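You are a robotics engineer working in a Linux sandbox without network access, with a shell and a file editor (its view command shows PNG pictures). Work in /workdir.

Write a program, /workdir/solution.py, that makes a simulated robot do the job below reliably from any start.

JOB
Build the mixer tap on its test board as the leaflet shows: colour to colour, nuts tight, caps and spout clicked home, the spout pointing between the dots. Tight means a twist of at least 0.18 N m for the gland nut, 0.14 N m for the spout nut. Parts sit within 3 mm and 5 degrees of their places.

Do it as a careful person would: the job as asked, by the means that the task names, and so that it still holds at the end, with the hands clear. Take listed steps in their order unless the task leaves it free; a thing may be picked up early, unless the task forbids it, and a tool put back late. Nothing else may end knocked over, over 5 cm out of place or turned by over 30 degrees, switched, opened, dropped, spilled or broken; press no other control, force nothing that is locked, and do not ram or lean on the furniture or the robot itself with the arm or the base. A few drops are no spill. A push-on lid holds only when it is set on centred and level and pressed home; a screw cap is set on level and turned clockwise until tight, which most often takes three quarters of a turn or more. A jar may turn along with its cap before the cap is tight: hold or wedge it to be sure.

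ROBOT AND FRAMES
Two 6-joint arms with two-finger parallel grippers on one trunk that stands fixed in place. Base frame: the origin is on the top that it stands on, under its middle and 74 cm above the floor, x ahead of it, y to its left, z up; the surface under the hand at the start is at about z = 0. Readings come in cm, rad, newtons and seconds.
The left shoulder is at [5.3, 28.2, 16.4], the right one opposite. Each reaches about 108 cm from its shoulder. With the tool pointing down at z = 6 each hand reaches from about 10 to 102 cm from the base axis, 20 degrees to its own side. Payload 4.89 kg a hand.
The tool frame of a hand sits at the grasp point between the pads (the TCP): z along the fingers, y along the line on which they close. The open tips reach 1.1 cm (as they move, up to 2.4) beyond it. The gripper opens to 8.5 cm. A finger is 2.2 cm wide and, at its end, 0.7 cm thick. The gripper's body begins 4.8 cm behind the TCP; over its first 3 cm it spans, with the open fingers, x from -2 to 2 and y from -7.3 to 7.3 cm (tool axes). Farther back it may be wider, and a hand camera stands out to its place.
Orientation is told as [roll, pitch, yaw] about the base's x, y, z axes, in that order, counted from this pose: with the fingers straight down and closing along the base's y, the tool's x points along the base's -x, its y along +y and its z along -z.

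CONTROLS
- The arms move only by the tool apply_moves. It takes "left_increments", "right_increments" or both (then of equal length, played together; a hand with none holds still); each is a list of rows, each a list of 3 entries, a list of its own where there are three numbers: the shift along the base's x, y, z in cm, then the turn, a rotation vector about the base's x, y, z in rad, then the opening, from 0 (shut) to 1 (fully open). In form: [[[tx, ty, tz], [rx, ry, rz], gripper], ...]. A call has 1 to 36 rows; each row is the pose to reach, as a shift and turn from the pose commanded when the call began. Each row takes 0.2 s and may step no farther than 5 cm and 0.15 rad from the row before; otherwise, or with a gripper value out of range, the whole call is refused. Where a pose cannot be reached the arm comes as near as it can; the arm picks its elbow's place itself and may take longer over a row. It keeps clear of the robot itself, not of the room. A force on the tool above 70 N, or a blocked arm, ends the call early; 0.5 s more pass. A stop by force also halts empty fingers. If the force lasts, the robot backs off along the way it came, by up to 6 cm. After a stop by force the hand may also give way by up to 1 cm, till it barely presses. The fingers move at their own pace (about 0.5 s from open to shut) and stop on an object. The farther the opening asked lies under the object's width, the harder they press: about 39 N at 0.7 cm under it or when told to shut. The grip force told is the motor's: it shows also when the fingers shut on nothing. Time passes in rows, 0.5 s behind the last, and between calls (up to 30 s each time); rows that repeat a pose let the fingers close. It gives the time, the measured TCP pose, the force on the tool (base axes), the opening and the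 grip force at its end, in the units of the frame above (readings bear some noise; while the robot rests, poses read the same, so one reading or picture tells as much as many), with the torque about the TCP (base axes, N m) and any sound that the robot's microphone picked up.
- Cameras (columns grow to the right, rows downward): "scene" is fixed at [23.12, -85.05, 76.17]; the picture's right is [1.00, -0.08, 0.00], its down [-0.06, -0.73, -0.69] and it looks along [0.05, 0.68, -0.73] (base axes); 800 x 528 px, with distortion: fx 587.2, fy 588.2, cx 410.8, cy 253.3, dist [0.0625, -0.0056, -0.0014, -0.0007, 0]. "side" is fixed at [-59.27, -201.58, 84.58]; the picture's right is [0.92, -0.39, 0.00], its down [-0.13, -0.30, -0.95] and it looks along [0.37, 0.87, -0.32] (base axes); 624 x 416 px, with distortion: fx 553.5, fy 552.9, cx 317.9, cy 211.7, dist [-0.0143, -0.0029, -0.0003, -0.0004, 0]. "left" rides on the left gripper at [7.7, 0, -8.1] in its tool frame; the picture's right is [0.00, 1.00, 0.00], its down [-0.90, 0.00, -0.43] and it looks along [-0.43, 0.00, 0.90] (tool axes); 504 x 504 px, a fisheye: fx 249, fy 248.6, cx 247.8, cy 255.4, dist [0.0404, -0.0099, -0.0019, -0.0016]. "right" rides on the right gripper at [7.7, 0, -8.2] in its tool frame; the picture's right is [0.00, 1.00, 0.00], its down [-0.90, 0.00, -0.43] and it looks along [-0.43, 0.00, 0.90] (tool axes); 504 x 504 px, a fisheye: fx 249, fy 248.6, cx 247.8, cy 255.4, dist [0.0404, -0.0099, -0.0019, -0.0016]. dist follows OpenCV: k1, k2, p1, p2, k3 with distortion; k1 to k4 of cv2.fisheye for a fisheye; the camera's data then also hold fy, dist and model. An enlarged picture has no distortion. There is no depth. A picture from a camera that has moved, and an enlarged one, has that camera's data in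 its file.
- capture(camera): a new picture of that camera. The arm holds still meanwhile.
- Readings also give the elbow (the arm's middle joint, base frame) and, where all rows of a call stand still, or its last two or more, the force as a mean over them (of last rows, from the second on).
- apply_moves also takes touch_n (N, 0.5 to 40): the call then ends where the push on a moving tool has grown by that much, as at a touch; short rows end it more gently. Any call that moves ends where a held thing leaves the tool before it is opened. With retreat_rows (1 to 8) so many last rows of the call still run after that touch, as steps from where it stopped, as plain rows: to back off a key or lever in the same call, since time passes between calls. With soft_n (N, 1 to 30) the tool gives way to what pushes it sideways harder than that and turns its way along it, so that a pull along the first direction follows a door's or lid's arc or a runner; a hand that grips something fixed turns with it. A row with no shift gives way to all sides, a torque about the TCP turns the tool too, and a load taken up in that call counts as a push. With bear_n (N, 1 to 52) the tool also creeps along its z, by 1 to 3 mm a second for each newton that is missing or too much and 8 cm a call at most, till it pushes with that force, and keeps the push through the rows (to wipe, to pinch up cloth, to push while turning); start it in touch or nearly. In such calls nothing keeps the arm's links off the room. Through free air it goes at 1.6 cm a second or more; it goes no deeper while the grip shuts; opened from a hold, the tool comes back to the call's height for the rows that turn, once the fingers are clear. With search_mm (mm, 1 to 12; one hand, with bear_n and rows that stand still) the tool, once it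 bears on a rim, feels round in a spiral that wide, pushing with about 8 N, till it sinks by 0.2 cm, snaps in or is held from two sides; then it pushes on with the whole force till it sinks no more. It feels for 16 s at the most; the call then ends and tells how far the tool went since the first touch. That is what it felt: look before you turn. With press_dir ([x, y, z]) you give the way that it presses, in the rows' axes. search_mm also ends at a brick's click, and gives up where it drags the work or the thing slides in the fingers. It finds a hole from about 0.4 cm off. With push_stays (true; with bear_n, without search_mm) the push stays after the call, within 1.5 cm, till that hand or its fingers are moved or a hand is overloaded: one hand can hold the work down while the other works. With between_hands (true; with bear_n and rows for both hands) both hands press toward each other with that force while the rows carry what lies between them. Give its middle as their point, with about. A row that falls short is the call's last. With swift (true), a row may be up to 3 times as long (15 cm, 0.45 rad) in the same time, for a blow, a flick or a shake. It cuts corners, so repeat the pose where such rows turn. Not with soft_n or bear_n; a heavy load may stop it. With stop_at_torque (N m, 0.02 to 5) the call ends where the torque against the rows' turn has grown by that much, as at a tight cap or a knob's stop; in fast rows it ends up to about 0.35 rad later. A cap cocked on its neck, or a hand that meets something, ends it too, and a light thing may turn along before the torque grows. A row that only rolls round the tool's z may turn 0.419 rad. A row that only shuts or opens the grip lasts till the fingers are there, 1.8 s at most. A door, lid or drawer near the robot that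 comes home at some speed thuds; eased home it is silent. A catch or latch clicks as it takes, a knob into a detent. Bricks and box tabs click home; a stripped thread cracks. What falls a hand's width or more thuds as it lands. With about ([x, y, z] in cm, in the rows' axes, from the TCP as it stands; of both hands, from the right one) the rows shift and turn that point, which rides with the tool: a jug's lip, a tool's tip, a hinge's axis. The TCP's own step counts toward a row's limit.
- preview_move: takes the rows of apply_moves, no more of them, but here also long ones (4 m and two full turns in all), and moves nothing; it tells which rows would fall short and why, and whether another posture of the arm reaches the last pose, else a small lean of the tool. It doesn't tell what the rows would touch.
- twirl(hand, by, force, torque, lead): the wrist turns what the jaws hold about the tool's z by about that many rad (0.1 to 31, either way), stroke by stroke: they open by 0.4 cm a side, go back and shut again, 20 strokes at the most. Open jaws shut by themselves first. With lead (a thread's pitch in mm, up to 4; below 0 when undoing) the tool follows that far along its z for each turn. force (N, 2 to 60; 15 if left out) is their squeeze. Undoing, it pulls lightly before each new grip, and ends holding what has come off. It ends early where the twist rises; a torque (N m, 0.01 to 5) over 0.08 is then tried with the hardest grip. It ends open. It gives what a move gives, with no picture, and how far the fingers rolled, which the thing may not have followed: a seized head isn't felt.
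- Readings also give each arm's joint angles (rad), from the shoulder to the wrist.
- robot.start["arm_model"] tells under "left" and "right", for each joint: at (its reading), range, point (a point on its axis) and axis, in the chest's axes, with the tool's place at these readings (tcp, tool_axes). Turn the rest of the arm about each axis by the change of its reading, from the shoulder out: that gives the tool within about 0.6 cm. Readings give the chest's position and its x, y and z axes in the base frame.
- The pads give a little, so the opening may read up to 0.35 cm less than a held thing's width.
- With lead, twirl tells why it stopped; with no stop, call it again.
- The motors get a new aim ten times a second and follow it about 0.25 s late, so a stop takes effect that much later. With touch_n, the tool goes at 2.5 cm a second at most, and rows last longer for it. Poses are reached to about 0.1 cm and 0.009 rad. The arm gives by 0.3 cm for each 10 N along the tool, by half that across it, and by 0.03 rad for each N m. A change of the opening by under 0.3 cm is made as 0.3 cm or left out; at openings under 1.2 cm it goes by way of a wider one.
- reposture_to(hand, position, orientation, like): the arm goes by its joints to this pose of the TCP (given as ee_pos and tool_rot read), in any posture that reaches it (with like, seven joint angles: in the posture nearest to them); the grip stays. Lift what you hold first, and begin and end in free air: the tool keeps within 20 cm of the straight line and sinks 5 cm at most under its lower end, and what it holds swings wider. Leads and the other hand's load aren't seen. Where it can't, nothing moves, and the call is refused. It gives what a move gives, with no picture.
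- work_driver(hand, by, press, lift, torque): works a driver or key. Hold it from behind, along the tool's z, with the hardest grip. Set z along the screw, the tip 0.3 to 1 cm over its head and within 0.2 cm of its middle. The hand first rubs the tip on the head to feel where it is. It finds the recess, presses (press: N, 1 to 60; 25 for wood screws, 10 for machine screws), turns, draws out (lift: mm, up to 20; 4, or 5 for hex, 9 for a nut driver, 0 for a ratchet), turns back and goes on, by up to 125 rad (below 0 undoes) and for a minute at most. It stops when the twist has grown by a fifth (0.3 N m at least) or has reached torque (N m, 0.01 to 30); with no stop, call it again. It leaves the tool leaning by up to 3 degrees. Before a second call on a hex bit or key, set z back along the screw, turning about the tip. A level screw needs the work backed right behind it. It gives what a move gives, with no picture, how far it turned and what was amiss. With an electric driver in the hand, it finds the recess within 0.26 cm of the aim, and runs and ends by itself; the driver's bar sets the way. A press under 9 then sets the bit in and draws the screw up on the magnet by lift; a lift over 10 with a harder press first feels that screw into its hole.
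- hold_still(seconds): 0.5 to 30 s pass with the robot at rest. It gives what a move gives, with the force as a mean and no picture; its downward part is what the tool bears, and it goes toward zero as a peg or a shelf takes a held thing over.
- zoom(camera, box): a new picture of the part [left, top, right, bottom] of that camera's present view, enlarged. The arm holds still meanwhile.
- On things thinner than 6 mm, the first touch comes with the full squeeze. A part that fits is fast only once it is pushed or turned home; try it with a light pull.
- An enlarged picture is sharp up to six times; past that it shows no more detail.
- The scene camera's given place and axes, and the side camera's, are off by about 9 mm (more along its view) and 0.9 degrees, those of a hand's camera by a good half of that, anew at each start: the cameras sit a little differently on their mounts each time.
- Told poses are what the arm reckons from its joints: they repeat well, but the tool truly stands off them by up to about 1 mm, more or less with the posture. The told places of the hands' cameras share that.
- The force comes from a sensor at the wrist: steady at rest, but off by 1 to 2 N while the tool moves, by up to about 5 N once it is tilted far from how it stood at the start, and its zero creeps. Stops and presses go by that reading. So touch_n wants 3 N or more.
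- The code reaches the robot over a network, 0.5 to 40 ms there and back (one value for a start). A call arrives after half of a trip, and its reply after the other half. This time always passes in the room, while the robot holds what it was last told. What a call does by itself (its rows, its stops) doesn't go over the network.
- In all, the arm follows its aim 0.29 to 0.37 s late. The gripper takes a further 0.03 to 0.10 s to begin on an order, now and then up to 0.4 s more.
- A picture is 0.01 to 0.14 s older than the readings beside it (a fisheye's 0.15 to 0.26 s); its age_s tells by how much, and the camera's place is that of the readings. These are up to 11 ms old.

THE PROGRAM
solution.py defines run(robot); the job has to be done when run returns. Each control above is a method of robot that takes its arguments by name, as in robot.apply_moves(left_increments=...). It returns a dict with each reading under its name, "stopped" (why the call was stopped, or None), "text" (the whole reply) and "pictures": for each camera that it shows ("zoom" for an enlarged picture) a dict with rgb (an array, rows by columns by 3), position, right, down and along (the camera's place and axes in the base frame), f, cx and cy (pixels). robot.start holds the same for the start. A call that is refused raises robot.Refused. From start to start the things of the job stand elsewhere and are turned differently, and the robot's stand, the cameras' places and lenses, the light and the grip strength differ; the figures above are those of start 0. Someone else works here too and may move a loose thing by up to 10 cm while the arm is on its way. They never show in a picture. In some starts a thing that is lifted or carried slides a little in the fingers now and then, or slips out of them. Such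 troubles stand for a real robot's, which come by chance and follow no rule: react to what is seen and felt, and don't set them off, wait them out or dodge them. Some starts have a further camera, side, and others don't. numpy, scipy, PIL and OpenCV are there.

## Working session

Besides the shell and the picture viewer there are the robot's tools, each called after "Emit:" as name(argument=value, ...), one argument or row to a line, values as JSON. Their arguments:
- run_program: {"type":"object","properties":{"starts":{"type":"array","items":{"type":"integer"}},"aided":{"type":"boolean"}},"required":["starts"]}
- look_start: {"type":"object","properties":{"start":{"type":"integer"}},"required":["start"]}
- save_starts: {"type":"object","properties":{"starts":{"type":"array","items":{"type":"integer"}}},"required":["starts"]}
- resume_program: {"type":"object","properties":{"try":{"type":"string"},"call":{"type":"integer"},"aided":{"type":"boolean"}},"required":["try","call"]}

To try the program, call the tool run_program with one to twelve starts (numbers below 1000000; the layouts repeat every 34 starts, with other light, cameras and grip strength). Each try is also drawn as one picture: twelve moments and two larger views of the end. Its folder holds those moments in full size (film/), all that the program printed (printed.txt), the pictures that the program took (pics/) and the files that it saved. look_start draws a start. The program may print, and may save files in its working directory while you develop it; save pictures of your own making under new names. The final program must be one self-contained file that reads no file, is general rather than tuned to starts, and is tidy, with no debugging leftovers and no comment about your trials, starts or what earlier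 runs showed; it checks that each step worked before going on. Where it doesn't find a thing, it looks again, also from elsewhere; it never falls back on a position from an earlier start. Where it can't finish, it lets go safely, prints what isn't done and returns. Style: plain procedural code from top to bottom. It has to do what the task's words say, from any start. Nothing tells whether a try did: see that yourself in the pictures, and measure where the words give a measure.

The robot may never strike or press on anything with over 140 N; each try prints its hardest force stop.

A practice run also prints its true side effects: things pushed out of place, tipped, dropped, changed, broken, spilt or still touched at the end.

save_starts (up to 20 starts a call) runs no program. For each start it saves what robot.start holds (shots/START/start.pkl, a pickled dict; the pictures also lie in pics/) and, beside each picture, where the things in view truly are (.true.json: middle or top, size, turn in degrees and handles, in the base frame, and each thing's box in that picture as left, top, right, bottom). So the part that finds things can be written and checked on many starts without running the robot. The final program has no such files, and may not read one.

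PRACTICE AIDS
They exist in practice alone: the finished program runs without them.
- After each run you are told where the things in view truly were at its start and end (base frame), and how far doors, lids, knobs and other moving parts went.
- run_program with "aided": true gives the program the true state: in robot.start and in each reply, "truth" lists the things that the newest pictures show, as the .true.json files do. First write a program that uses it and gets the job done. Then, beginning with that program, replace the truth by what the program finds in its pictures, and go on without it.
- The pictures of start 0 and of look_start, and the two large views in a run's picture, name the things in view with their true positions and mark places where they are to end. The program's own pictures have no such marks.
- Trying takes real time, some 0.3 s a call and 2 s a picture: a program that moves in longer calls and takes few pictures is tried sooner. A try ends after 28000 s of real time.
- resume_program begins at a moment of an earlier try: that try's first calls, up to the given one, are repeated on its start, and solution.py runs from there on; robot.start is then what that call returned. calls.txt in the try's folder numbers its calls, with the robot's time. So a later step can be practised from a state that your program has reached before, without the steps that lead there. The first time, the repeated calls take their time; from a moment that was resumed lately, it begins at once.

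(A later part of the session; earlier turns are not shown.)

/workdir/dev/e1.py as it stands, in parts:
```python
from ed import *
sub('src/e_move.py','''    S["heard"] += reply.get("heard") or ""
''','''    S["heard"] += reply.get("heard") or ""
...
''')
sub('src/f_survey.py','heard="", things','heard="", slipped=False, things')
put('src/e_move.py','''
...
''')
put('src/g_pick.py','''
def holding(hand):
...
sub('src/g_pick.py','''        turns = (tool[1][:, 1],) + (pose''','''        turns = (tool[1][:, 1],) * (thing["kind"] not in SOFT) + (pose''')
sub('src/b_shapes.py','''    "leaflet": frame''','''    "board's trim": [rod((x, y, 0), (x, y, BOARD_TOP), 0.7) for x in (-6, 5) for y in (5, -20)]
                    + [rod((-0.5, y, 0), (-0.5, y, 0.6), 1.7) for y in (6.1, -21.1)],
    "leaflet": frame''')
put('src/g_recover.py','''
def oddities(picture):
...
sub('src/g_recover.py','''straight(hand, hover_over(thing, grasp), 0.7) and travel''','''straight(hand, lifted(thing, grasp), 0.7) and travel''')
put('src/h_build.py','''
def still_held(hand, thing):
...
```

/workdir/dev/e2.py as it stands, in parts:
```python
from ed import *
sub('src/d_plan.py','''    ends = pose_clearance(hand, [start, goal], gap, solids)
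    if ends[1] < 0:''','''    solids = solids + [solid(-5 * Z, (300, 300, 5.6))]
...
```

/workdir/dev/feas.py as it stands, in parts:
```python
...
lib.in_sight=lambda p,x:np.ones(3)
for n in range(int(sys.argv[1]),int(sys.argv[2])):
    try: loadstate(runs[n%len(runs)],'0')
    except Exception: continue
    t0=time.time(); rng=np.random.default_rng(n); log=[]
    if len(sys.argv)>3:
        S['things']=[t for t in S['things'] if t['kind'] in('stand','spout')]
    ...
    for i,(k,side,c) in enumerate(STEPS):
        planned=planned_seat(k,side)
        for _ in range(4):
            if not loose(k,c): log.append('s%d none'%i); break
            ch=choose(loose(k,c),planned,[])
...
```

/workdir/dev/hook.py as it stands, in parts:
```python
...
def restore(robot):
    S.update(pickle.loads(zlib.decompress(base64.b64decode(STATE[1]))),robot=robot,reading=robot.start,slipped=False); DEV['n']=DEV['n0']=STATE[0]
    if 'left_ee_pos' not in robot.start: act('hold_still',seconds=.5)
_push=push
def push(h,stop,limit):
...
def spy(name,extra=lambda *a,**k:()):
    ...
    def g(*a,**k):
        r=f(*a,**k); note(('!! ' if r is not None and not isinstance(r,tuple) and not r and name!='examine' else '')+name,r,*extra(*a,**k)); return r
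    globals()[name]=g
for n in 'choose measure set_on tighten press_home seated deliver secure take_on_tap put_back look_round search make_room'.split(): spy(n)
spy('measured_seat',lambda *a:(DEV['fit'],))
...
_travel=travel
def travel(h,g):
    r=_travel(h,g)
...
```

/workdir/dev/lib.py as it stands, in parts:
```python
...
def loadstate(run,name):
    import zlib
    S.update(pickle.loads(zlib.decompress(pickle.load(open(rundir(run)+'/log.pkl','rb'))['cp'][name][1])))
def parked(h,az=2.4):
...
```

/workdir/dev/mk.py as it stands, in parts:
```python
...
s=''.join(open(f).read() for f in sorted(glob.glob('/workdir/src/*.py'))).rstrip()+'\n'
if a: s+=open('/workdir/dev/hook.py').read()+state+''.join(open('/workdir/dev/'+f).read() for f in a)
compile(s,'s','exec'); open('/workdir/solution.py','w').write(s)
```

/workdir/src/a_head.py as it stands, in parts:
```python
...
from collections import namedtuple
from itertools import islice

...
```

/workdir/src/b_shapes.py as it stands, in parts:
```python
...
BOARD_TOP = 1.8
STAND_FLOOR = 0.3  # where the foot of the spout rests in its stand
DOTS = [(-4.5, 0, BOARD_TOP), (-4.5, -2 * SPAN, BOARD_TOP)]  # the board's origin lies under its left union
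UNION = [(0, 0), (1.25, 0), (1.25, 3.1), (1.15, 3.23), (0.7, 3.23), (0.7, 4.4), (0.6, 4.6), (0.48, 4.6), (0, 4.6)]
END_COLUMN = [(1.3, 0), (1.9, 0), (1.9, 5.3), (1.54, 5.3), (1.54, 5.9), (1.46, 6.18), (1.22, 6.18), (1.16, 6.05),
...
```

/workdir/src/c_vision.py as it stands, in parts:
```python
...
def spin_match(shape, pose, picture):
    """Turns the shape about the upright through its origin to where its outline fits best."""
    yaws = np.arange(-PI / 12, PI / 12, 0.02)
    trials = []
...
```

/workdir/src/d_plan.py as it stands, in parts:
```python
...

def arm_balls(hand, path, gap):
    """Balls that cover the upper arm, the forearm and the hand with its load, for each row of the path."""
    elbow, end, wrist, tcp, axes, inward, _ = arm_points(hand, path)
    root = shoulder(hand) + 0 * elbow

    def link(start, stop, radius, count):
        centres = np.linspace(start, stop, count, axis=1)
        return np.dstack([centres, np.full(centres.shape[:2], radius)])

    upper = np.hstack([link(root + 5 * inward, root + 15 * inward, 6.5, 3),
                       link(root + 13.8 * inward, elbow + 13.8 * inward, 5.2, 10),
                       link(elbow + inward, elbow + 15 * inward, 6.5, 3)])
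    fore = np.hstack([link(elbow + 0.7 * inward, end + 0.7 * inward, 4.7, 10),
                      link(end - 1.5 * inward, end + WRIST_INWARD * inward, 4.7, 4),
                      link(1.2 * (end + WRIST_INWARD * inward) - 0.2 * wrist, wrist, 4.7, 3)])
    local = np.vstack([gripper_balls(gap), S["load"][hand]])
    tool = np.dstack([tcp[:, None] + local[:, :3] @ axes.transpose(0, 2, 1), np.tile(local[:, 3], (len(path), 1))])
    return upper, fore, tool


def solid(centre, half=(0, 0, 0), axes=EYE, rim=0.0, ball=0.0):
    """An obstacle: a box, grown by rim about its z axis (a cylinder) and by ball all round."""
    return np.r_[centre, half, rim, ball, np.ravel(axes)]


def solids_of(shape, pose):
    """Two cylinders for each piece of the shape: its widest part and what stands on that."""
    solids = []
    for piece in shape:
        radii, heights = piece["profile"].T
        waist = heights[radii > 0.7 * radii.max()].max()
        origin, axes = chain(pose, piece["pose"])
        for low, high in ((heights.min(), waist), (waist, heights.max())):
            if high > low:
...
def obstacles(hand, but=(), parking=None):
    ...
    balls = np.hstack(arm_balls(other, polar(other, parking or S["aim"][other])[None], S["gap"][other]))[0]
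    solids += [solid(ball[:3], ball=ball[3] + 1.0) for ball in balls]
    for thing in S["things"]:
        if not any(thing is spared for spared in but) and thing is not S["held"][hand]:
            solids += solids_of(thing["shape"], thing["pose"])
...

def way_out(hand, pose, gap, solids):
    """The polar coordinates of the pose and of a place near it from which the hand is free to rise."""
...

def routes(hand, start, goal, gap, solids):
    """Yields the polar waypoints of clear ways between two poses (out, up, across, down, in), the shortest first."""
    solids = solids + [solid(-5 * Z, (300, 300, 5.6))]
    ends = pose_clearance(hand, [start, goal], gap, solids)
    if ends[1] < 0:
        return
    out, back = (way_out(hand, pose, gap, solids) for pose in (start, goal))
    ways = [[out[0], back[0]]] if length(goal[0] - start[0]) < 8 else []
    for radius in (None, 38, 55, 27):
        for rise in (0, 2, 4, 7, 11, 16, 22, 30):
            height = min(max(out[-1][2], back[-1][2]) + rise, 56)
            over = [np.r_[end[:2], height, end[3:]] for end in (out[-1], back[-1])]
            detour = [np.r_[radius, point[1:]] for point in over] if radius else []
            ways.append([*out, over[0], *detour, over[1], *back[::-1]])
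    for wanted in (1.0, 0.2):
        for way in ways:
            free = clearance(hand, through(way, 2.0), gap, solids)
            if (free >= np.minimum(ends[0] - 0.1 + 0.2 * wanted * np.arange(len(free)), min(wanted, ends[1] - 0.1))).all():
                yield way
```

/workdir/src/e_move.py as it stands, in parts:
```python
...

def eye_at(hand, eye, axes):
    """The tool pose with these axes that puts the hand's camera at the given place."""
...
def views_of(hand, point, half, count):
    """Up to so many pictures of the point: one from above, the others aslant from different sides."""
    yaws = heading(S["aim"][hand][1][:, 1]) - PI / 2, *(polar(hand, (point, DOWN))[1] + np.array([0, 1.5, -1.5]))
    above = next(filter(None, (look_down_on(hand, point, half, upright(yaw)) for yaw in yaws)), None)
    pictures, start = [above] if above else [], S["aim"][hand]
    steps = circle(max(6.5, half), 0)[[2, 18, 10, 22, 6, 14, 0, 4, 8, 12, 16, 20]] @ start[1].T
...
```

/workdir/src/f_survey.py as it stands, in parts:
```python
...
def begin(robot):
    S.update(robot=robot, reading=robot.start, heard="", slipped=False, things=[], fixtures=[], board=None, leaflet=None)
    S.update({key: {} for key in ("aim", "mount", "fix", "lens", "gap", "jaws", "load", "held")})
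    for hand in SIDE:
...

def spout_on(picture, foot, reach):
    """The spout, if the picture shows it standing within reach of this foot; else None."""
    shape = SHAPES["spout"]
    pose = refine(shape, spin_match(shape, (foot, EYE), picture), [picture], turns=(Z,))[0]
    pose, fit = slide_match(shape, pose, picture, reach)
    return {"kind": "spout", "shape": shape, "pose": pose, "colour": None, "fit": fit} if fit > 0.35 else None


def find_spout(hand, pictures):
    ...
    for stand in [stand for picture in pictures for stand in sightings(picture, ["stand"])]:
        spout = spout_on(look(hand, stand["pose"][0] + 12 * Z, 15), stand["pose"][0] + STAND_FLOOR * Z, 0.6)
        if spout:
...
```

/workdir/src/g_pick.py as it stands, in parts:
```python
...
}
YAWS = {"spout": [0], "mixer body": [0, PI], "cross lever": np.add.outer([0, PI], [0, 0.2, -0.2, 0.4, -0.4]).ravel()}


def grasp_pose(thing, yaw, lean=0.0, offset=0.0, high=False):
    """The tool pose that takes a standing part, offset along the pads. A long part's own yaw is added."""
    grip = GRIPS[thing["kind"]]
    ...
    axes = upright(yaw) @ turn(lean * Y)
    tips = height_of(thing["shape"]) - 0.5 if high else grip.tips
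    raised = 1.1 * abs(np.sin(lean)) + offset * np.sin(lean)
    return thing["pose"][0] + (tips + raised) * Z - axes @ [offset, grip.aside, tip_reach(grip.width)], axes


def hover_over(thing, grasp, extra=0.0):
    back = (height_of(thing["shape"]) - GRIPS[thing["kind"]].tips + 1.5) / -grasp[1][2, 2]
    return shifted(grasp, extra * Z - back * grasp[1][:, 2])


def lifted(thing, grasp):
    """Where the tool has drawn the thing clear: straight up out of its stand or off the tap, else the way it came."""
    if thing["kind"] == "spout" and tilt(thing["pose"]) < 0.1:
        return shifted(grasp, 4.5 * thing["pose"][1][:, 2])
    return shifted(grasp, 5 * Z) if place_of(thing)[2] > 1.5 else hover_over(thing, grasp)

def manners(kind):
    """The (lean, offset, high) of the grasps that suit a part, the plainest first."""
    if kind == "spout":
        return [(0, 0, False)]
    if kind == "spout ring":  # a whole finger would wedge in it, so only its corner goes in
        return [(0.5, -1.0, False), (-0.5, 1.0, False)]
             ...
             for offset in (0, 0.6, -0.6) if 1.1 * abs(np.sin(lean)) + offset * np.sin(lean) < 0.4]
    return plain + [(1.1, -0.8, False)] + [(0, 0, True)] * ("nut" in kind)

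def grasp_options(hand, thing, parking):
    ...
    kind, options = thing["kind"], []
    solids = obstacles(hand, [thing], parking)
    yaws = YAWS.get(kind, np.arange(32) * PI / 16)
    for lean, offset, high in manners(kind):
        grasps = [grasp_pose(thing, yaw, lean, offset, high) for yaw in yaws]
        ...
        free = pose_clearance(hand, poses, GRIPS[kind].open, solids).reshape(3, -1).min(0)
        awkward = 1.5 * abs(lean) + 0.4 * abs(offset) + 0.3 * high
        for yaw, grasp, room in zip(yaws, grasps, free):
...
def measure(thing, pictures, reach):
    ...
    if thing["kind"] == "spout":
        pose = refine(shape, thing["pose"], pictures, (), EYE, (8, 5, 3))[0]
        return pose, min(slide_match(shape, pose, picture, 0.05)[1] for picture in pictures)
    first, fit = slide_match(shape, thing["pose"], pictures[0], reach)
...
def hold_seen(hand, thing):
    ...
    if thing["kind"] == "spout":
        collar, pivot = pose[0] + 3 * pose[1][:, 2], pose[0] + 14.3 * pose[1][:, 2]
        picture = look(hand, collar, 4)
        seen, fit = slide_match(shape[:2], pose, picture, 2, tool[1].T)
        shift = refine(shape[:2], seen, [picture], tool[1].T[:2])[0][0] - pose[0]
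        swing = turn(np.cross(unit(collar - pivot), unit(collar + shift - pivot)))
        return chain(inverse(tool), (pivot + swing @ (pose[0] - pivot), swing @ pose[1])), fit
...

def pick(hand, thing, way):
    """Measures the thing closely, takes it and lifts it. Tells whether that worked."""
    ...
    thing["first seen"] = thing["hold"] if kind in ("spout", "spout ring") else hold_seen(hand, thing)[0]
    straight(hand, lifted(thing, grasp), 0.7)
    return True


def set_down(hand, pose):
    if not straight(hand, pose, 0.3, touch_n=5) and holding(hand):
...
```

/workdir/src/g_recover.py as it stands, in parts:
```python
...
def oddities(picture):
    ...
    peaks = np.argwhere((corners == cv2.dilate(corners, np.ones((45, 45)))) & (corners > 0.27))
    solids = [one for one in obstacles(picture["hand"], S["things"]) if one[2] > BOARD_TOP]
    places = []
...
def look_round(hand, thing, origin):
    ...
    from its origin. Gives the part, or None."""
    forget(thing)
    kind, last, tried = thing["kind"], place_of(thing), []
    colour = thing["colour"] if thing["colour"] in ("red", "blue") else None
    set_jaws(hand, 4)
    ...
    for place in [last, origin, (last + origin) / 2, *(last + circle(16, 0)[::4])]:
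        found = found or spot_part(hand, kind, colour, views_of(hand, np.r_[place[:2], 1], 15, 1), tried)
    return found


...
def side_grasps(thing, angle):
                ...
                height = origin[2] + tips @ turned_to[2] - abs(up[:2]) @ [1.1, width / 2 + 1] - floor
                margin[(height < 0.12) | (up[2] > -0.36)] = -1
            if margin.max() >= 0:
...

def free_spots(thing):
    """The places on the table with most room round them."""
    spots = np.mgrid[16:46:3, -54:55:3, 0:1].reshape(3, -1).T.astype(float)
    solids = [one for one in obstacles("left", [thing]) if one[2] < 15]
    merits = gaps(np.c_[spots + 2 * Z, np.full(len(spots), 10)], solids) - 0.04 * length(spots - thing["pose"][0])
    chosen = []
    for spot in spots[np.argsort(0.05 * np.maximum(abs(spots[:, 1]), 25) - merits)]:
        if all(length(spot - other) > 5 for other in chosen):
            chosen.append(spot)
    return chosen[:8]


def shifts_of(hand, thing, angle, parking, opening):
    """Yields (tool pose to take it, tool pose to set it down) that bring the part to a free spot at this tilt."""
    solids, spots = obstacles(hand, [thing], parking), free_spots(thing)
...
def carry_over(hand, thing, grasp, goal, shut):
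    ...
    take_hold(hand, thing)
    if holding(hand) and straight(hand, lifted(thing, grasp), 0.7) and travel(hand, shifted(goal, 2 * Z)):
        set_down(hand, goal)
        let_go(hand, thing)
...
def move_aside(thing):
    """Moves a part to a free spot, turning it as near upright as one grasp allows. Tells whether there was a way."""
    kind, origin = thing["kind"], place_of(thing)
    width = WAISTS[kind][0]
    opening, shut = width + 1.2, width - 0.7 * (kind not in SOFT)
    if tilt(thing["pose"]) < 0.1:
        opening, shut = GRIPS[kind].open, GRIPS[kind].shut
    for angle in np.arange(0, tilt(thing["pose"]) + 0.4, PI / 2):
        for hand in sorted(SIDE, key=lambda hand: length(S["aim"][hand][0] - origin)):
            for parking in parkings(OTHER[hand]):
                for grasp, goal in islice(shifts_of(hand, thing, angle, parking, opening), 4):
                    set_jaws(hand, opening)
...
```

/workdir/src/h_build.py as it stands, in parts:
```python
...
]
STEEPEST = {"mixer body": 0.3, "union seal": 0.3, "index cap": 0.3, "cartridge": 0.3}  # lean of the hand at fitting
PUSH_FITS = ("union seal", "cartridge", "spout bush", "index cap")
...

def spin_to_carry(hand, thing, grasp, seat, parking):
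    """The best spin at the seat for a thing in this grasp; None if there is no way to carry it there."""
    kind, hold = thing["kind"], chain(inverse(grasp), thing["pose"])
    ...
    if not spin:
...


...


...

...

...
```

```bash
cd /workdir; for s in 25 28 33; do awk '/ STEP /{on=($4==4)} on' runs/052_start$s/log.txt | grep -e apply -e push | cut -c1-130; done; cd dev; python - <<'E'
from ed import *
put('src/d_plan.py','''
def arm_balls(hand, path, gap):
    """Balls that cover the upper arm, the forearm and the hand with its load, for each row of the path."""
    elbow, end, wrist, tcp, axes, inward, _ = arm_points(hand, path)
    root = shoulder(hand) + 0 * elbow

    def link(start, stop, radius, count):
        centres = np.linspace(start, stop, count, axis=1)
        return np.dstack([centres, np.full(centres.shape[:2], radius)])

    rim = [4.2 * (np.cos(angle) * Z + np.sin(angle) * np.cross(Z, inward)) for angle in np.arange(5) * PI / 5]
    upper = np.hstack([link(root + 7 * inward, root + 14 * inward, 7.5, 3),
                       *(link(root + 18 * inward - spoke, root + 18 * inward + spoke, 3.4, 2) for spoke in rim),
                       link(root + 13.8 * inward, elbow + 13.8 * inward, 5.6, 10),
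                       link(elbow + inward, elbow + 15 * inward, 7.0, 3)])
    fore = np.hstack([link(elbow + 0.7 * inward, end + 0.7 * inward, np.linspace(5.6, 7.3, 10), 10),
                      link(end - 1.5 * inward, end + WRIST_INWARD * inward, 5.2, 4),
                      link(1.2 * (end + WRIST_INWARD * inward) - 0.2 * wrist, wrist, 4.7, 3)])
    local = np.vstack([gripper_balls(gap), S["load"][hand]])
    tool = np.dstack([tcp[:, None] + local[:, :3] @ axes.transpose(0, 2, 1), np.tile(local[:, 3], (len(path), 1))])
    return upper, fore, tool


def clearance(hand, path, gap, solids):
    """The least free distance around the arm for each row of the path; below zero where it can't be taken."""
    upper, fore, tool = arm_balls(hand, path, gap)
    solids, moving = np.array(solids), np.hstack([fore, tool])
    free = np.minimum(gaps(moving, solids).min(1), gaps(upper, solids[length(solids[:, :2] - shoulder(hand)[:2]) > 1]).min(1))
    own = (length(tool[:, :, None, :3] - upper[:, None, :, :3]) - tool[:, :, None, 3] - upper[:, None, :, 3]).min((1, 2))
    moving = moving[:, :moving.shape[1] - len(S["load"][hand])]
    table = np.where(moving[..., 3] > 1, moving[..., 2] - moving[..., 3], 4).min(1)
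    return np.where(arm_points(hand, path)[-1][:, 0], np.min([free, own - 1.0, table], 0), -9.0)
''')
sub('src/d_plan.py','''    for thing in S["things"]:
        if not any(''','''    for thing in S["things"] + S["missed"]:
        if not any(''')
sub('src/d_plan.py','ball=ball[3] + 1.0)','ball=ball[3] + 0.3)')
sub('src/f_survey.py','''slipped=False, things=[], fixtures=[], board=None, leaflet=None)
''','''slipped=False)
    S.update(things=[], missed=[], fixtures=[], board=None, leaflet=None)
''')
sub('dev/hook.py','reading=robot.start,slipped=False)','reading=robot.start,slipped=False,missed=[])')
sub('dev/lib.py',"['cp'][name][1])))","['cp'][name][1])),missed=[])")
put('src/f_survey.py','''
def spout_on(picture, foot, reach):
    """The spout, if the picture shows it standing within reach of this foot; else None."""
    shape = SHAPES["spout"]
    poses = [spin_match(shape, (foot + shift, EYE), picture) for shift in [0, *circle(0.7 * reach, 0)[::6]]]
    pose, fit = max((slide_match(shape, pose, picture, reach) for pose in poses), key=lambda match: match[1])
    return {"kind": "spout", "shape": shape, "pose": pose, "colour": None, "fit": fit} if fit > 0.35 else None
''')
sub('src/f_survey.py','STAND_FLOOR * Z, 0.6)','STAND_FLOOR * Z, 0.8)')
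sub('src/c_vision.py','yaws = np.arange(-PI / 12, PI / 12, 0.02)','yaws = np.arange(-PI / 12, PI / 12, 0.015)')
sub('src/g_pick.py','''        pose = refine(shape, thing["pose"], pictures, (), EYE, (8, 5, 3))[0]
''','''        foot = thing["pose"][0]
        pose = spin_match(shape, (foot, turn(STAND_PLAY * (foot[2] < 1) * Y)), pictures[0])
''')
sub('src/b_shapes.py','''in its stand
''','''in its stand
STAND_PLAY = 0.026  # by how much the spout's weight tips it there
''')
E
cat > t23.py <<'E'
from lib import *
import re,zlib
out=pickle.load(open('/workdir/keep/spout.pkl','rb'))
sh=SHAPES['spout']
for o in out:
    S.update(o['state']); P={p['i']:p for p in o['pics']}; r=[]
    for i,x,y,z,yaw in re.findall(r'p(\d+)\] measure \(\(\[(\S+) (\S+) (\S+)\] <(\S+)',o['log'])[:4]:
        i=int(i); foot=np.array([x,y,z],float)
        if i not in P: continue
        q,f=measure(dict(kind='spout',shape=sh,pose=(foot,EYE)),[P[i-1],P[i]],0); r.append('%.1f(%.2f)'%(np.degrees(heading(q[1][:,0])),f))
    for i in re.findall(r'p(\d+)\] look_round',o['log'])[:2]:
        p=P[int(i)]
        if p['half']==15:
            t0=time.time(); t=spout_on(p,p['at']-11.7*Z,.8); r.append('on %.0f %.2f %.0fs'%(np.degrees(heading(t['pose'][1][:,0])),t['fit'],time.time()-t0))
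    print(o['s'],*r)
E
python t23.py
```

```text
[309 p88]   r apply [31.52 4.99 10.96] F [0.30 -0.60 -5.00] g 3.80 {'stopped': 'touch'}
[319 p88]  push 9.20 10 -> -0.30 10.95:2 10.47:-4 10.22:-4 10.10:-1 10.08:5 9.45:-4 9.22:-4 8.96:-5 8.90:-0 8.90:-3
[337 p96]   r apply [31.57 5.32 10.90] F [-0.40 1.30 -6.00] g 3.81 {'stopped': 'touch'}
[347 p96]  push 8.93 10 -> 0.06 10.74:-1 10.43:-5 10.14:-5 9.96:-5 9.65:-4 9.43:-4 9.19:-4 9.00:-2 8.99:5 8.99:-2
[306 p88]   r apply [31.51 5.04 8.92] F [-0.30 -0.40 -5.40] g 3.80 {'stopped': 'touch'}
21 0.5(0.53) 0.5(0.56) -0.4(0.60) 179.6(0.61) on -2 0.58 1s on -0 0.60 1s
24 0.5(0.55) 0.5(0.48) -170.9(0.55) -171.8(0.57) on -5 0.48 1s
25 0.5(0.58) 179.6(0.60)
26 3.0(0.53) -179.5(0.61)
27 0.5(0.61) 178.8(0.60)
28 -0.4(0.57) -178.7(0.59)
31 -0.4(0.61) 179.6(0.63)
32 -0.4(0.57) 179.6(0.61)
33 0.5(0.58) -179.5(0.65)
```

```bash
cd /workdir; for f in runs/041*/log.txt runs/047*/log.txt runs/052*/log.txt; do awk '/left the tool/{at=$6" "$7" "$8; on=1} on&&/look_round/{print FILENAME, at, $4,$5,$6; on=0}' $f; done | sed 's,runs/,,; s,/log.txt,,'
```

```text
041_start10 [10.10 7.18 5.08] None  
041_start2 [40.24 -9.19 5.72] None  
041_start4 [50.91 -4.07 15.63] None  
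041_start5 [18.86 -18.54 2.51] None  
041_start5 [18.89 -18.56 2.52] None  
041_start6 [44.09 -10.16 2.49] None  
047_start16 [43.16 -2.60 17.94] vcove(47.4,-1.7 0.81) 
047_start16 [35.39 -44.93 17.29] cleve(37.3,-50.2 y-168 0.71)
047_start23 [17.97 -33.39 2.76] mbody(13.3,21.7 y-69 0.70)
047_start23 [46.82 -20.65 18.21] r.ccart(47.3,-28.2 tilt90 0.64)
052_start19 [35.80 -39.46 16.52] r.ccart(35.9,-42.2 0.76) 
052_start19 [38.45 -12.70 15.56] sbush(36.6,-8.7 tilt88 0.61)
052_start19 [44.70 49.22 14.85] snut(42.3,52.3 0.86) 
052_start24 [23.04 -25.97 10.68] r.ccart(23.0,-26.0 0.76) 
052_start24 [31.26 9.72 13.00] sspou(36.3,54.5 y-7 0.47)
052_start27 [38.65 16.88 18.20] cleve(41.8,13.8 y76 tilt90
052_start28 [24.02 -1.32 9.89] wrose(22.7,0.8 0.86) 
052_start29 [44.19 30.46 22.03] vcove(44.9,43.6 tilt179 0.78)
052_start29 [42.85 12.63 14.05] vcove(54.1,7.4 tilt179 0.77)
052_start29 [20.49 -21.48 5.90] vcove(20.5,-22.1 tilt178 0.78)
052_start30 [16.51 -27.37 8.21] r.ccart(17.7,-61.0 0.80) 
```

```bash
cd /workdir/dev; python - <<'E'
from ed import *
put('src/d_plan.py','''
def routes(hand, start, goal, gap, solids):
    """Yields the polar waypoints of clear ways between two poses (out, up, across, down, in), the shortest first.
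    A load stays low for as long as it can, so that it hasn't far to fall."""
    solids = solids + [solid(-5 * Z, (300, 300, 5.6))]
    ends = pose_clearance(hand, [start, goal], gap, solids)
    if ends[1] < 0:
        return
    out, back = (way_out(hand, pose, gap, solids) for pose in (start, goal))
    ways = [[out[0], back[0]]] if length(goal[0] - start[0]) < 8 else []
    for radius in (None, 38, 55, 27):
        for rise in (0, 2, 4, 7, 11, 16, 22, 30):
            height = min(max(out[-1][2], back[-1][2]) + rise, 56)
            over = [np.r_[end[:2], height, end[3:]] for end in (out[-1], back[-1])]
            detour = [np.r_[radius, point[1:]] for point in over] if radius else []
            ways.append([*out, over[0], *detour, over[1], *back[::-1]])

    def clear(way, wanted):
        free = clearance(hand, through(way, 2.0), gap, solids)
        ramp = 0.2 * wanted * np.arange(len(free)) - 0.1
        return (free >= np.minimum(np.minimum(ends[0] + ramp, ends[1] + ramp[::-1]), wanted)).all()

    for wanted in (1.0, 0.2):
        for way in ways:
            if clear(way, wanted):
                lower = lowered(way, len(out)) if S["held"][hand] and len(way) > 2 else ()
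                yield from islice((one for one in lower if clear(one, 1.0)), 1)
                yield way


def lowered(way, top):
    """Yields the way with its first climb, which ends at waypoint top, put off till later."""
    for share in (0.9, 0.75, 0.6, 0.45, 0.3):
        for height in way[top - 1][2] + np.array([1.5, 5.0]):
            later = way[top] + share * (way[top + 1] - way[top])
            if height < later[2]:
                yield [*way[:top], *(np.r_[point[:2], height, point[3:]] for point in (way[top], later)),
                       later, *way[top + 1:]]
''')
put('src/e_move.py','''
def travel(hand, goal, *onward):
    """Takes the hand to a pose by a clear way, if it can go on to the onward poses. Tells whether it got there."""
    poses = way_to(hand, goal, *onward)
    return poses is not None and follow(hand, poses, SETTLE)


def look_down_on(hand, point, half, axes):
    """A picture from straight over the point, or from as near that as the hand can go, with the tool turned to these
    axes if it can be. None if the hand can't get near."""
    for asides in (((0, 0), (3, 0)), ((2, 5), (2, -5), (8, 6), (8, -6), (14, 0))):
        for turned_to, aside, height in product([axes] + uprights_at(hand, point), asides, (13.2, 16, 20, 26)):
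            eye = point + max(height, 2 * half) * Z + upright(heading(-turned_to[:, 0])) @ np.r_[aside, 0]
            pose = eye_at(hand, eye, turned_to)
            if pose_clearance(hand, [pose], S["gap"][hand], obstacles(hand))[0] > 0.5 and travel(hand, pose):
                return look(hand, point, half)
    return None
''')
sub('src/e_move.py','''def eye_at(''','''def uprights_at(hand, point):
    """Axes with the fingers straight down for work at this point: as the hand is turned now, and some easy ones."""
    now = heading(S["aim"][hand][1][:, 1]) - PI / 2
    return [upright(yaw) for yaw in (now, *(polar(hand, (point, DOWN))[1] + np.array([0, 1.5, -1.5, 2.8, -2.8])))]


def eye_at(''')
sub('src/e_move.py','''    yaws = heading(S["aim"][hand][1][:, 1]) - PI / 2, *(polar(hand, (point, DOWN))[1] + np.array([0, 1.5, -1.5]))
    above = next(filter(None, (look_down_on(hand, point, half, upright(yaw)) for yaw in yaws)), None)
''','''    above = look_down_on(hand, point, half, uprights_at(hand, point)[0])
''')
sub('src/a_head.py','import islice','import islice, product')
put('src/g_pick.py','''
def hover_over(thing, grasp, extra=0.0):
    """Where the finger tips are clear of the thing: back along the tool, or more steeply if that lies nearly flat."""
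    back = -grasp[1][:, 2]
    back = np.r_[back[:2] / max(back[2], 1.2 - back[2]), 1]
    return shifted(grasp, extra * Z + (height_of(thing["shape"]) - GRIPS[thing["kind"]].tips + 1.5) * back)
''')
sub('src/g_pick.py','''def pick(hand''','''def lift(hand, thing):
    """Lifts the held thing clear, or lets go of it where it sticks to the tap, which would come along.
    Tells whether it came free."""
    grasp, rest = S["aim"][hand], force(hand)[2]
    if place_of(thing)[2] > 3 and thing["kind"] != "mixer body":
        rise(hand, 0.5, 0.15, settle=SETTLE)
        if force(hand)[2] < min(rest, 0) - 3.5:
            straight(hand, grasp, 0.15)
            let_go(hand, thing)
            return False
    straight(hand, lifted(thing, grasp), 0.7)
    return True


def pick(hand''')
sub('src/g_pick.py','''    straight(hand, lifted(thing, grasp), 0.7)
    return True


def set_down''','''    return lift(hand, thing)


def set_down''')
sub('src/g_pick.py','''    if thing["kind"] == "spout" and tilt(thing["pose"]) < 0.1:
        return shifted(grasp, 4.5 * thing["pose"][1][:, 2])
''','''    if thing["kind"] == "spout" and tilt(thing["pose"]) < 0.1:
        return shifted(grasp, 4.5 * thing["pose"][1][:, 2])
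''')
sub('src/g_recover.py','''    if holding(hand) and straight(hand, lifted(thing, grasp), 0.7) and travel(hand, shifted(goal, 2 * Z)):
''','''    if not lift(hand, thing):
        return
    if holding(hand) and travel(hand, shifted(goal, 2 * Z), goal):
''')
sub('src/g_recover.py','(up[2] > -0.36)','(up[2] > -0.12)')
sub('src/g_recover.py','obstacles(picture["hand"], S["things"])','obstacles(picture["hand"], S["things"] + S["missed"])')
sub('src/g_recover.py','''    forget(thing)
    kind, last''','''    forget(thing)
    S["missed"] = [] if S["slipped"] else [thing]
    kind, last''')
sub('src/g_recover.py','''15, 1), tried)
    return found''','''15, 1), tried)
    S["missed"] = []
    return found''')
sub('src/g_recover.py','''    for angle in np.arange(0, tilt(thing["pose"]) + 0.4, PI / 2):
''','''    steady = np.arctan2(thing["shape"][0]["profile"][1, 0], 0.6 * height_of(thing["shape"]))  # it drops back from less
    for angle in (0, 0.5 * steady, 0.7 * steady, 0.85 * steady, PI / 2, PI):
        if angle > tilt(thing["pose"]) + 0.4 * (angle >= PI / 2):
            break
''')
put('src/g_recover.py','''
def free_spots(thing):
    """The places on the table that both hands reach and that have most room round them."""
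    spots = np.mgrid[10:50:2, -48:49:2, 0:1].reshape(3, -1).T.astype(float)
    reaches = cdist(spots[:, :2], [shoulder(hand)[:2] for hand in SIDE])
    spots = spots[(reaches.min(1) > 23) & (reaches.max(1) < 84)]
    solids = [one for one in obstacles("left", [thing]) if one[2] < 15]
    merits = gaps(np.c_[spots + 2 * Z, np.full(len(spots), 10)], solids) - 0.04 * length(spots - thing["pose"][0])
    chosen = []
    for spot in spots[np.argsort(-merits)]:
        if chain(inverse(S["leaflet"]), (spot, EYE))[0][0] < 0 and all(length(spot - other) > 5 for other in chosen):
            chosen.append(spot)
    return chosen[:8]
''')
cut('src/h_build.py','take_on_tap','choose','spin_to_carry')
sub('src/h_build.py','def measured_seat(','''def spin_to_carry(hand, thing, grasp, seat, parking):
    """The best spin at the seat for a thing in this grasp; None if there is no way to fetch it and carry it there."""
    kind, hold, hover = thing["kind"], chain(inverse(grasp), thing["pose"]), hover_over(thing, grasp)
    spin = best_spin(hand, kind, seat, hold, parking)
    if not spin or not next(routes(hand, S["aim"][hand], hover, GRIPS[kind].open, obstacles(hand, (), parking)), None):
        return None
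    S["load"][hand] = balls_of(solids_of(thing["shape"], hold)) + [0, 0, 0, 0.25]
    goal = tool_for(chain(seat, spin), hold, PLACES[kind].entry + 1.5)
    route = next(routes(hand, hover, goal, GRIPS[kind].width, obstacles(hand, [thing], parking)), None)
    S["load"][hand] = np.zeros((0, 4))
    return spin if route else None


def can_work(hand, seat, parking):
    """Whether the hand can come straight down over the seat."""
    solids = obstacles(hand, on_axis(seat), parking)
    return any(next(routes(hand, S["aim"][hand], (seat[0] + 8 * Z, axes), 2, solids), None)
               for axes in uprights_at(hand, seat[0]))


def plans(things, seat, failed=()):
    """Yields the ways to bring one of these things to the seat, the easiest first: (thing, hand, way to grasp it,
    spin at the seat, parking of the other hand). Ways like those that have failed count as harder."""
    options = []
    for hand in SIDE:
        away = length(S["aim"][hand][0] - seat[0]) > length(S["aim"][OTHER[hand]][0] - seat[0])
        for rank, parking in enumerate(parkings(OTHER[hand])):
            if not can_work(hand, seat, parking):
                continue
            ways = [(merit, thing, way) for thing in things for merit, way in grasp_options(hand, thing, parking)
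                    if abs(way[1]) <= STEEPEST.get(thing["kind"], 0.5)]
            for merit, thing, way in ways:
                doubt = sum(0.15 + 0.3 * (abs(wrap(way[0] - yaw)) < 0.5) for other, yaw in failed if other == hand)
                merit += min(thing["fit"], 0.7) - 0.25 * away - 0.05 * rank - doubt
                options.append((merit, thing, hand, way, parking))
            if max([merit for merit, _, _ in ways], default=0) > 1 and rank > 0:
                break
    for _, thing, hand, way, parking in sorted(options, key=lambda option: -option[0])[:200]:
        spin = spin_to_carry(hand, thing, grasp_pose(thing, *way), seat, parking)
        if spin:
            yield thing, hand, way, spin, parking


def choose(things, seat, failed):
    """The first plan that the arms can follow, with the other hand parked for it; or None."""
    for thing, hand, way, spin, parking in islice(plans(things, seat, failed), 40):
        if park(OTHER[hand], [parking]):
            grasp = grasp_pose(thing, *way)
            if S["jaws"][hand] != GRIPS[thing["kind"]].open:
                set_jaws(hand, GRIPS[thing["kind"]].open)
            if way_to(hand, hover_over(thing, grasp), grasp):
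                return thing, hand, way, spin
    return None


def out_of_reach(first):
    """The loose parts of the steps from this one on that couldn't be fetched once the tap has grown to their turn."""
    things, stuck = S["things"], []
    for index, (kind, side, colour) in list(enumerate(STEPS))[first:]:
        used = {earlier for earlier, _, _ in STEPS[:index]} - {kind}
        S["things"] = [thing for thing in things if thing["kind"] not in used]
        S["things"] += [{"kind": earlier, "shape": SHAPES[earlier], "pose": planned_seat(earlier, its_side), "fitted": True}
                        for earlier, its_side, _ in STEPS[:index]]
        if side < 1 or colour:
            stuck += [thing for thing in loose(kind, colour)
                      if tilt(thing["pose"]) < 0.1 and not next(plans([thing], planned_seat(kind, side)), None)]
    S["things"] = things
    return stuck


def lay_out(first):
    """Moves the parts that would come to be out of reach to free spots, while that can still be done."""
    for _ in range(3):
        for hand in SIDE:
            park(hand)
        if not any([move_aside(thing) for thing in out_of_reach(first) if thing["kind"] != "spout"]):
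            break


def measured_seat(''')
sub('src/h_build.py','def secure(','''def take_on_tap(hand, thing):
    """Takes hold of a part that sits on the tap, squarely from above. Tells whether it did."""
    set_jaws(hand, GRIPS[thing["kind"]].open)
    for yaw in [0] if thing["kind"] in LONG else [heading(-axes[:, 0]) for axes in uprights_at(hand, thing["pose"][0])]:
        grasp = grasp_pose(thing, yaw)
        if travel(hand, hover_over(thing, grasp, 3)) and straight(hand, grasp, 0.4, touch_n=5):
            set_jaws(hand, GRIPS[thing["kind"]].shut)
            take_hold(hand, thing)
            return True
    return False


def secure(''')
sub('src/h_build.py','''    pose = top, upright(heading(-S["aim"][hand][1][:, 0]))
    set_jaws(hand, place.fingers)
    if not travel(hand, shifted(pose, (place.entry - place.seat + 1.5) * Z)):
        return False
    hover = S["aim"][hand]
    straight(hand, pose, 0.2, touch_n=3)
''','''    set_jaws(hand, place.fingers)
    if not any(travel(hand, (top + (place.entry - place.seat + 1.5) * Z, axes)) for axes in uprights_at(hand, top)):
        return False
    hover = S["aim"][hand]
    straight(hand, (top, hover[1]), 0.2, touch_n=3)
''')
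sub('src/h_build.py','''    planned, failed, S["heard"] = planned_seat(kind, side), [], ""
''','''    planned, failed, S["heard"] = planned_seat(kind, side), [], ""
    if kind == "mixer body":
        lay_out(STEPS.index((kind, side, colour)) + 1)
''')
sub('dev/feas.py',"        planned=planned_seat(k,side)\n","        planned=planned_seat(k,side)\n        if i==4: t1=time.time(); lay_out(5); log.append('laid %.0fs'%(time.time()-t1))\n")
sub('dev/feas.py','def travel(h,g):','def travel(h,g,*o):')
sub('dev/feas.py',"for n in range(int(sys.argv[1]),int(sys.argv[2])):\n    try: loadstate(runs[n%len(runs)],'0')","runs={int(d.split('start')[1]):d.split('/')[-1] for d in sorted(glob.glob('/workdir/runs/04[17]_*')+glob.glob('/workdir/runs/052_*'))}\nfor n in eval(sys.argv[1]):\n    try: loadstate(runs[n%34],'0')")
sub('dev/feas.py',"len(sys.argv)>3","n>=100")
sub('dev/feas.py',"runs[n%len(runs)],","")
sub('dev/hook.py',"search make_room'","search make_room out_of_reach lift'")
sub('dev/hook.py',"name!='examine'","name not in('examine','out_of_reach')")
E
pkill -f feas.py; (OMP_NUM_THREADS=1 timeout 560 python feas.py 7,19 > /tmp/f1.txt 2>&1 &) ; OMP_NUM_THREADS=1 timeout 560 python -m cProfile -s tottime feas.py 30, > /tmp/f2.txt 2>&1; cut -c1-320 /tmp/f1.txt; head -20 /tmp/f2.txt | cut -c1-420
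```

```text
7; 111s; laid 30s; s15 [37.5  7. ]; moved index cap; s15 [37.5  7. ]; FAIL
19; 119s; laid 48s; s4 [36.1 38.4]; moved mixer body; s8 none; s13 none; s18 [26.7 43.9]; FAIL
```

```bash
cd /workdir/dev; python - <<'E'
from ed import *
sub('src/d_plan.py','''    if ends[1] < 0:
        return
''','''    if ends[1] < 0 or not can_swing(hand, start, goal, solids):
        return
''')
sub('src/d_plan.py','''def way_out(''','''def can_swing(hand, start, goal, solids):
    """Whether the shoulder's housing, which sticks out sideways, has room to swing from one pose to the other."""
    path = np.linspace(polar(hand, start), polar(hand, goal), 40)
    free = gaps(arm_balls(hand, path, 0)[0][:, :13], without_base(hand, solids)).min(1)
    return free.min() > min(free[0] - 0.1, 0)


def way_out(''')
sub('src/d_plan.py','''def clearance(''','''def without_base(hand, solids):
    solids = np.array(solids)
    return solids[length(solids[:, :2] - shoulder(hand)[:2]) > 1]


def clearance(''')
sub('src/d_plan.py','''    solids, moving = np.array(solids), np.hstack([fore, tool])
    free = np.minimum(gaps(moving, solids).min(1), gaps(upper, solids[length(solids[:, :2] - shoulder(hand)[:2]) > 1]).min(1))
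''','''    moving = np.hstack([fore, tool])
    free = np.minimum(gaps(moving, solids).min(1), gaps(upper, without_base(hand, solids)).min(1))
''')
sub('src/d_plan.py','''    own = (length(tool[:, :, None, :3] - upper[:, None, :, :3]) - tool[:, :, None, 3] - upper[:, None, :, 3]).min((1, 2))
''','''    own = np.array([(cdist(a[:, :3], b[:, :3]) - a[:, 3:] - b[:, 3]).min() for a, b in zip(tool, upper)])
''')
E
cat > t24.py <<'E'
from lib import *
def setup(run,index):
    loadstate(run,'0'); kind,side,colour=STEPS[index]
    for h in SIDE: S['aim'][h]=swung_to(h,40,2.4)
    used={e for e,_,_ in STEPS[:index]}-{kind}
    S['things']=[t for t in S['things'] if t['kind'] not in used]+[{"kind": e, "shape": SHAPES[e], "pose": planned_seat(e, s), "fitted": True} for e,s,_ in STEPS[:index]]
    return loose(kind,colour),planned_seat(kind,side)
def why(h,pose,gap,sol):
    P=polar(h,pose); u,f,t=arm_balls(h,P[None],gap); out=[]
    for n,B,so in(('u',u[0],without_base(h,sol)),('f',f[0],sol),('t',t[0],sol)):
        G=np.array([gaps(B,[s]) for s in so]); i,j=np.unravel_index(G.argmin(),G.shape)
        if G.min()<.5: out.append(f'{n}{j} {so[i][:3].round(1)} {G.min():.1f}')
    return P.round(2),clearance(h,P[None],gap,sol).round(1),out
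if __name__=='__main__':
  T,seat=setup('052_start19',18); t=T[0]
  for h in SIDE:
    g=grasp_pose(t,0); hold=chain(inverse(g),t['pose'])
    print(h,why(h,g,3.6,obstacles(h,[t])),why(h,tool_for(seat,hold,8.6),3.6,obstacles(h,on_axis(seat))))
  T,seat=setup('041_start7',15); print(seat[0],[(t['pose'][0],heading(t['pose'][1][:,0])) for t in T])
  for t in T:
    print(len(list(islice(plans([t],seat),1))),[ (h,len(o),sorted({w[1] for _,w in o})) for h in SIDE for o in [grasp_options(h,t,None)]])
  loadstate('041_start7','0'); print([ (h,len(o),sorted({w[1] for _,w in o})) for t in loose('cross lever') for h in SIDE for o in [grasp_options(h,t,swung_to(OTHER[h],40,2.4))]])
E
(OMP_NUM_THREADS=1 timeout 900 python feas.py 30, > /tmp/f1.txt 2>&1 &) ; python t24.py
```

```text
left (array([20.77,  0.79, 23.11,  0.  ,  0.  , -0.82]), array([-9.]), ['u25 [-7.  0. 42.] -2.6']) (array([44.79, -0.91, 31.41,  0.  ,  0.  , -2.23]), array([4.]), [])
right (array([88.39,  1.18, 23.11,  0.  ,  0.  , -1.2 ]), array([-3.4]), ['f16 [20.8 47.1 43.7] -2.7', 't32 [20.8 47.1 43.7] -3.4']) (array([44.75,  0.91, 31.41,  0.  ,  0.  ,  2.23]), array([4.]), [])
[ 31.391 -12.538  11.5  ] [(array([37.547,  7.019,  0.   ]), np.float64(2.2304053878496717)), (array([  7.429, -20.754,   0.   ]), np.float64(0.7246733097818215))]
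0 [('left', 0, []), ('right', 0, [])]
1 [('left', 10, [0]), ('right', 33, [-0.7, -0.5, -0.3, 0.3, 0.5, 0.7, 0.9, 1.1])]
[('left', 0, []), ('right', 0, []), ('left', 10, [0]), ('right', 36, [-0.7, -0.5, -0.3, 0.3, 0.5, 0.7, 0.9, 1.1])]
```

```bash
cd /workdir/dev; cat /tmp/f1.txt | cut -c1-600; python - <<'E'
from ed import *
put('src/g_recover.py','''
def shifts_of(hand, thing, angle, parking):
    """Yields the ways to bring the part to a free spot and to this tilt: (tool pose that takes it, tool pose that
    sets it down, open gap, shut gap)."""
    kind, solids, spots = thing["kind"], obstacles(hand, [thing], parking), free_spots(thing)
    grip, width, grasps = GRIPS[kind], WAISTS[kind][0], []
    if tilt(thing["pose"]) < 0.1:
        grasps += [(merit + 9, grasp_pose(thing, *way), EYE, grip.open, grip.shut)
                   for merit, way in grasp_options(hand, thing, parking)]
    if tilt(thing["pose"]) >= 0.1 or kind in LONG:
        grasps += [(*option, width + 1.2, width - 0.7 * (kind not in SOFT)) for option in side_grasps(thing, angle)]
    for _, grasp, axes, opening, shut in sorted(grasps, key=lambda option: -option[0]):
        if pose_clearance(hand, [grasp, hover_over(thing, grasp)], opening, solids).min() < 0.1:
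            continue
        hold = chain(inverse(grasp), thing["pose"])
        load = balls_of(solids_of(thing["shape"], hold))
        goals = [chain(resting(thing["shape"], turn(k * PI / 6 * Z) @ axes, spot), inverse(hold))
                 for spot in spots for k in range(12)]
        loads = np.array([np.c_[load[:, :3] @ goal[1].T + goal[0], load[:, 3]] for goal in goals])
        room = np.min([pose_clearance(hand, goals, opening, solids), gaps(loads, solids).min(1),
                       pose_clearance(hand, [hover_over(thing, goal) for goal in goals], opening, solids)], 0)
        merits = np.minimum(room, 1.5) - 0.004 * np.arange(len(goals)) - [0.1 * abs(polar(hand, goal)[5]) for goal in goals]
        for best in np.argsort(-merits)[:4]:
            if room[best] > 0.4 and next(routes(hand, lifted(thing, grasp), shifted(goals[best], 2 * Z), shut, solids), None):
                yield grasp, goals[best], opening, shut
                break
''')
sub('src/g_recover.py','''for grasp, goal in islice(shifts_of(hand, thing, angle, parking, opening), 4):''','''for grasp, goal, opening, shut in islice(shifts_of(hand, thing, angle, parking), 4):''')
sub('src/g_recover.py','''    width = WAISTS[kind][0]
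    opening, shut = width + 1.2, width - 0.7 * (kind not in SOFT)
    if tilt(thing["pose"]) < 0.1:
        opening, shut = GRIPS[kind].open, GRIPS[kind].shut
''','')
sub('src/g_recover.py','kind, origin = thing["kind"], place_of(thing)\n    steady','origin = place_of(thing)\n    steady')
sub('src/g_pick.py','"spout": [0], ','"spout": [0, PI / 2, -PI / 2], ')
sub('src/g_pick.py','''lean=0.0, offset=0.0, high=False):
    """The tool pose that takes a standing part, offset along the pads. A long part's own yaw is added."""''','''lean=0.0, offset=0.0, higher=0.0):
    """The tool pose that takes a standing part, offset along the pads. A long part's own yaw is added."""''')
sub('src/g_pick.py','''    tips = height_of(thing["shape"]) - 0.5 if high else grip.tips
    raised = 1.1 * abs(np.sin(lean)) + offset * np.sin(lean)
    return thing["pose"][0] + (tips + raised) * Z -''','''    tips = grip.tips + higher + 1.1 * abs(np.sin(lean)) + offset * np.sin(lean)
    return thing["pose"][0] + tips * Z -''')
sub('src/g_pick.py','''    if kind == "spout":
        return [(0, 0, False)]
''','''    if kind == "spout":
        return [(0, 0, 0), (-0.6, 0, -4.0), (-0.8, 0, -4.0)]
''')
s=open('/workdir/src/g_pick.py').read().replace(', False)',', 0)').replace('[(0, 0, True)] * ("nut" in kind)','[(0, 0, height_of(SHAPES[kind]) - 0.5 - GRIPS[kind].tips)] * ("nut" in kind)').replace('offset, high)','offset, higher)').replace('offset, high in','offset, higher in').replace('0.3 * high','0.3 * bool(higher)')
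open('/workdir/src/g_pick.py','w').write(s)
sub('src/g_pick.py','''    solids = obstacles(hand, [thing], parking)
    yaws''','''    solids = obstacles(hand, [thing], parking) + solids_of(thing["shape"][6:], thing["pose"])  # the spout's own neck
    yaws''')
sub('src/h_build.py','"cartridge": 0.3}','"cartridge": 0.3, "spout": 0.8}')
sub('src/h_build.py','''    if kind in TWISTS and S["held"][hand] and (length(thing["hold"][0][:2]) > 0.15 or thing["hold"][1][2, 2] > -0.999):
        let_go(hand, thing)
''','''    if S["held"][hand] and not place.press:
        off_axis = length(thing["hold"][0][:2]) > 0.15 or thing["hold"][1][2, 2] > -0.999
        if off_axis if kind in TWISTS else thing["hold"][1][2, 2] > -0.98:
            let_go(hand, thing)
''')
sub('src/g_pick.py','''        collar, pivot = pose[0] + 3 * pose[1][:, 2], pose[0] + 14.3 * pose[1][:, 2]
        picture = look(hand, collar, 4)
        seen, fit = slide_match(shape[:2], pose, picture, 2, tool[1].T)
        shift = refine(shape[:2], seen, [picture], tool[1].T[:2])[0][0] - pose[0]
''','''        collar, pivot = pose[0] + 3 * pose[1][:, 2], tool[0] + tool[1][:, 2]
        picture = look(hand, collar, 4)
        seen, fit = slide_match(shape[:2], pose, picture, 2)
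        shift = refine(shape[:2], seen, [picture])[0][0] - pose[0]
''')
E
cat > t25.py <<'E'
from t24 import *
T,seat=setup('052_start19',18); t=T[0]
for p in islice(plans([t],seat),5): print(p[1],p[2],p[4][0])
T,seat=setup('052_start25',18); t=T[0]
for p in islice(plans([t],seat),3): print(p[1],p[2],p[4][0])
print(grasp_options('left',t,None))
E
python t25.py
```

```text
right (1.5707963267948966, -0.6, 0, -4.0) [-12.74   77.338  38.   ]
right (1.5707963267948966, -0.6, 0, -4.0) [-26.941  64.691  38.   ]
right (1.5707963267948966, -0.8, 0, -4.0) [-12.74   77.338  38.   ]
right (1.5707963267948966, -0.8, 0, -4.0) [-26.941  64.691  38.   ]
left (0, 0, 0, 0) [-12.74  -77.338  38.   ]
left (0, 0, 0, 0) [-26.941 -64.691  38.   ]
left (0, 0, 0, 0) [  2.501 -81.847  38.   ]
[(np.float64(0.9952194351797206), (0, 0, 0, 0)), (np.float64(-1.1031504351747266), (1.5707963267948966, -0.6, 0, -4.0)), (np.float64(-1.2061666509381608), (-1.5707963267948966, -0.6, 0, -4.0)), (np.float64(-1.2843858004082038), (1.5707963267948966, -0.8, 0, -4.0)), (np.float64(-1.3842633722199125), (-1.5707963267948966, -0.8, 0, -4.0))]
```

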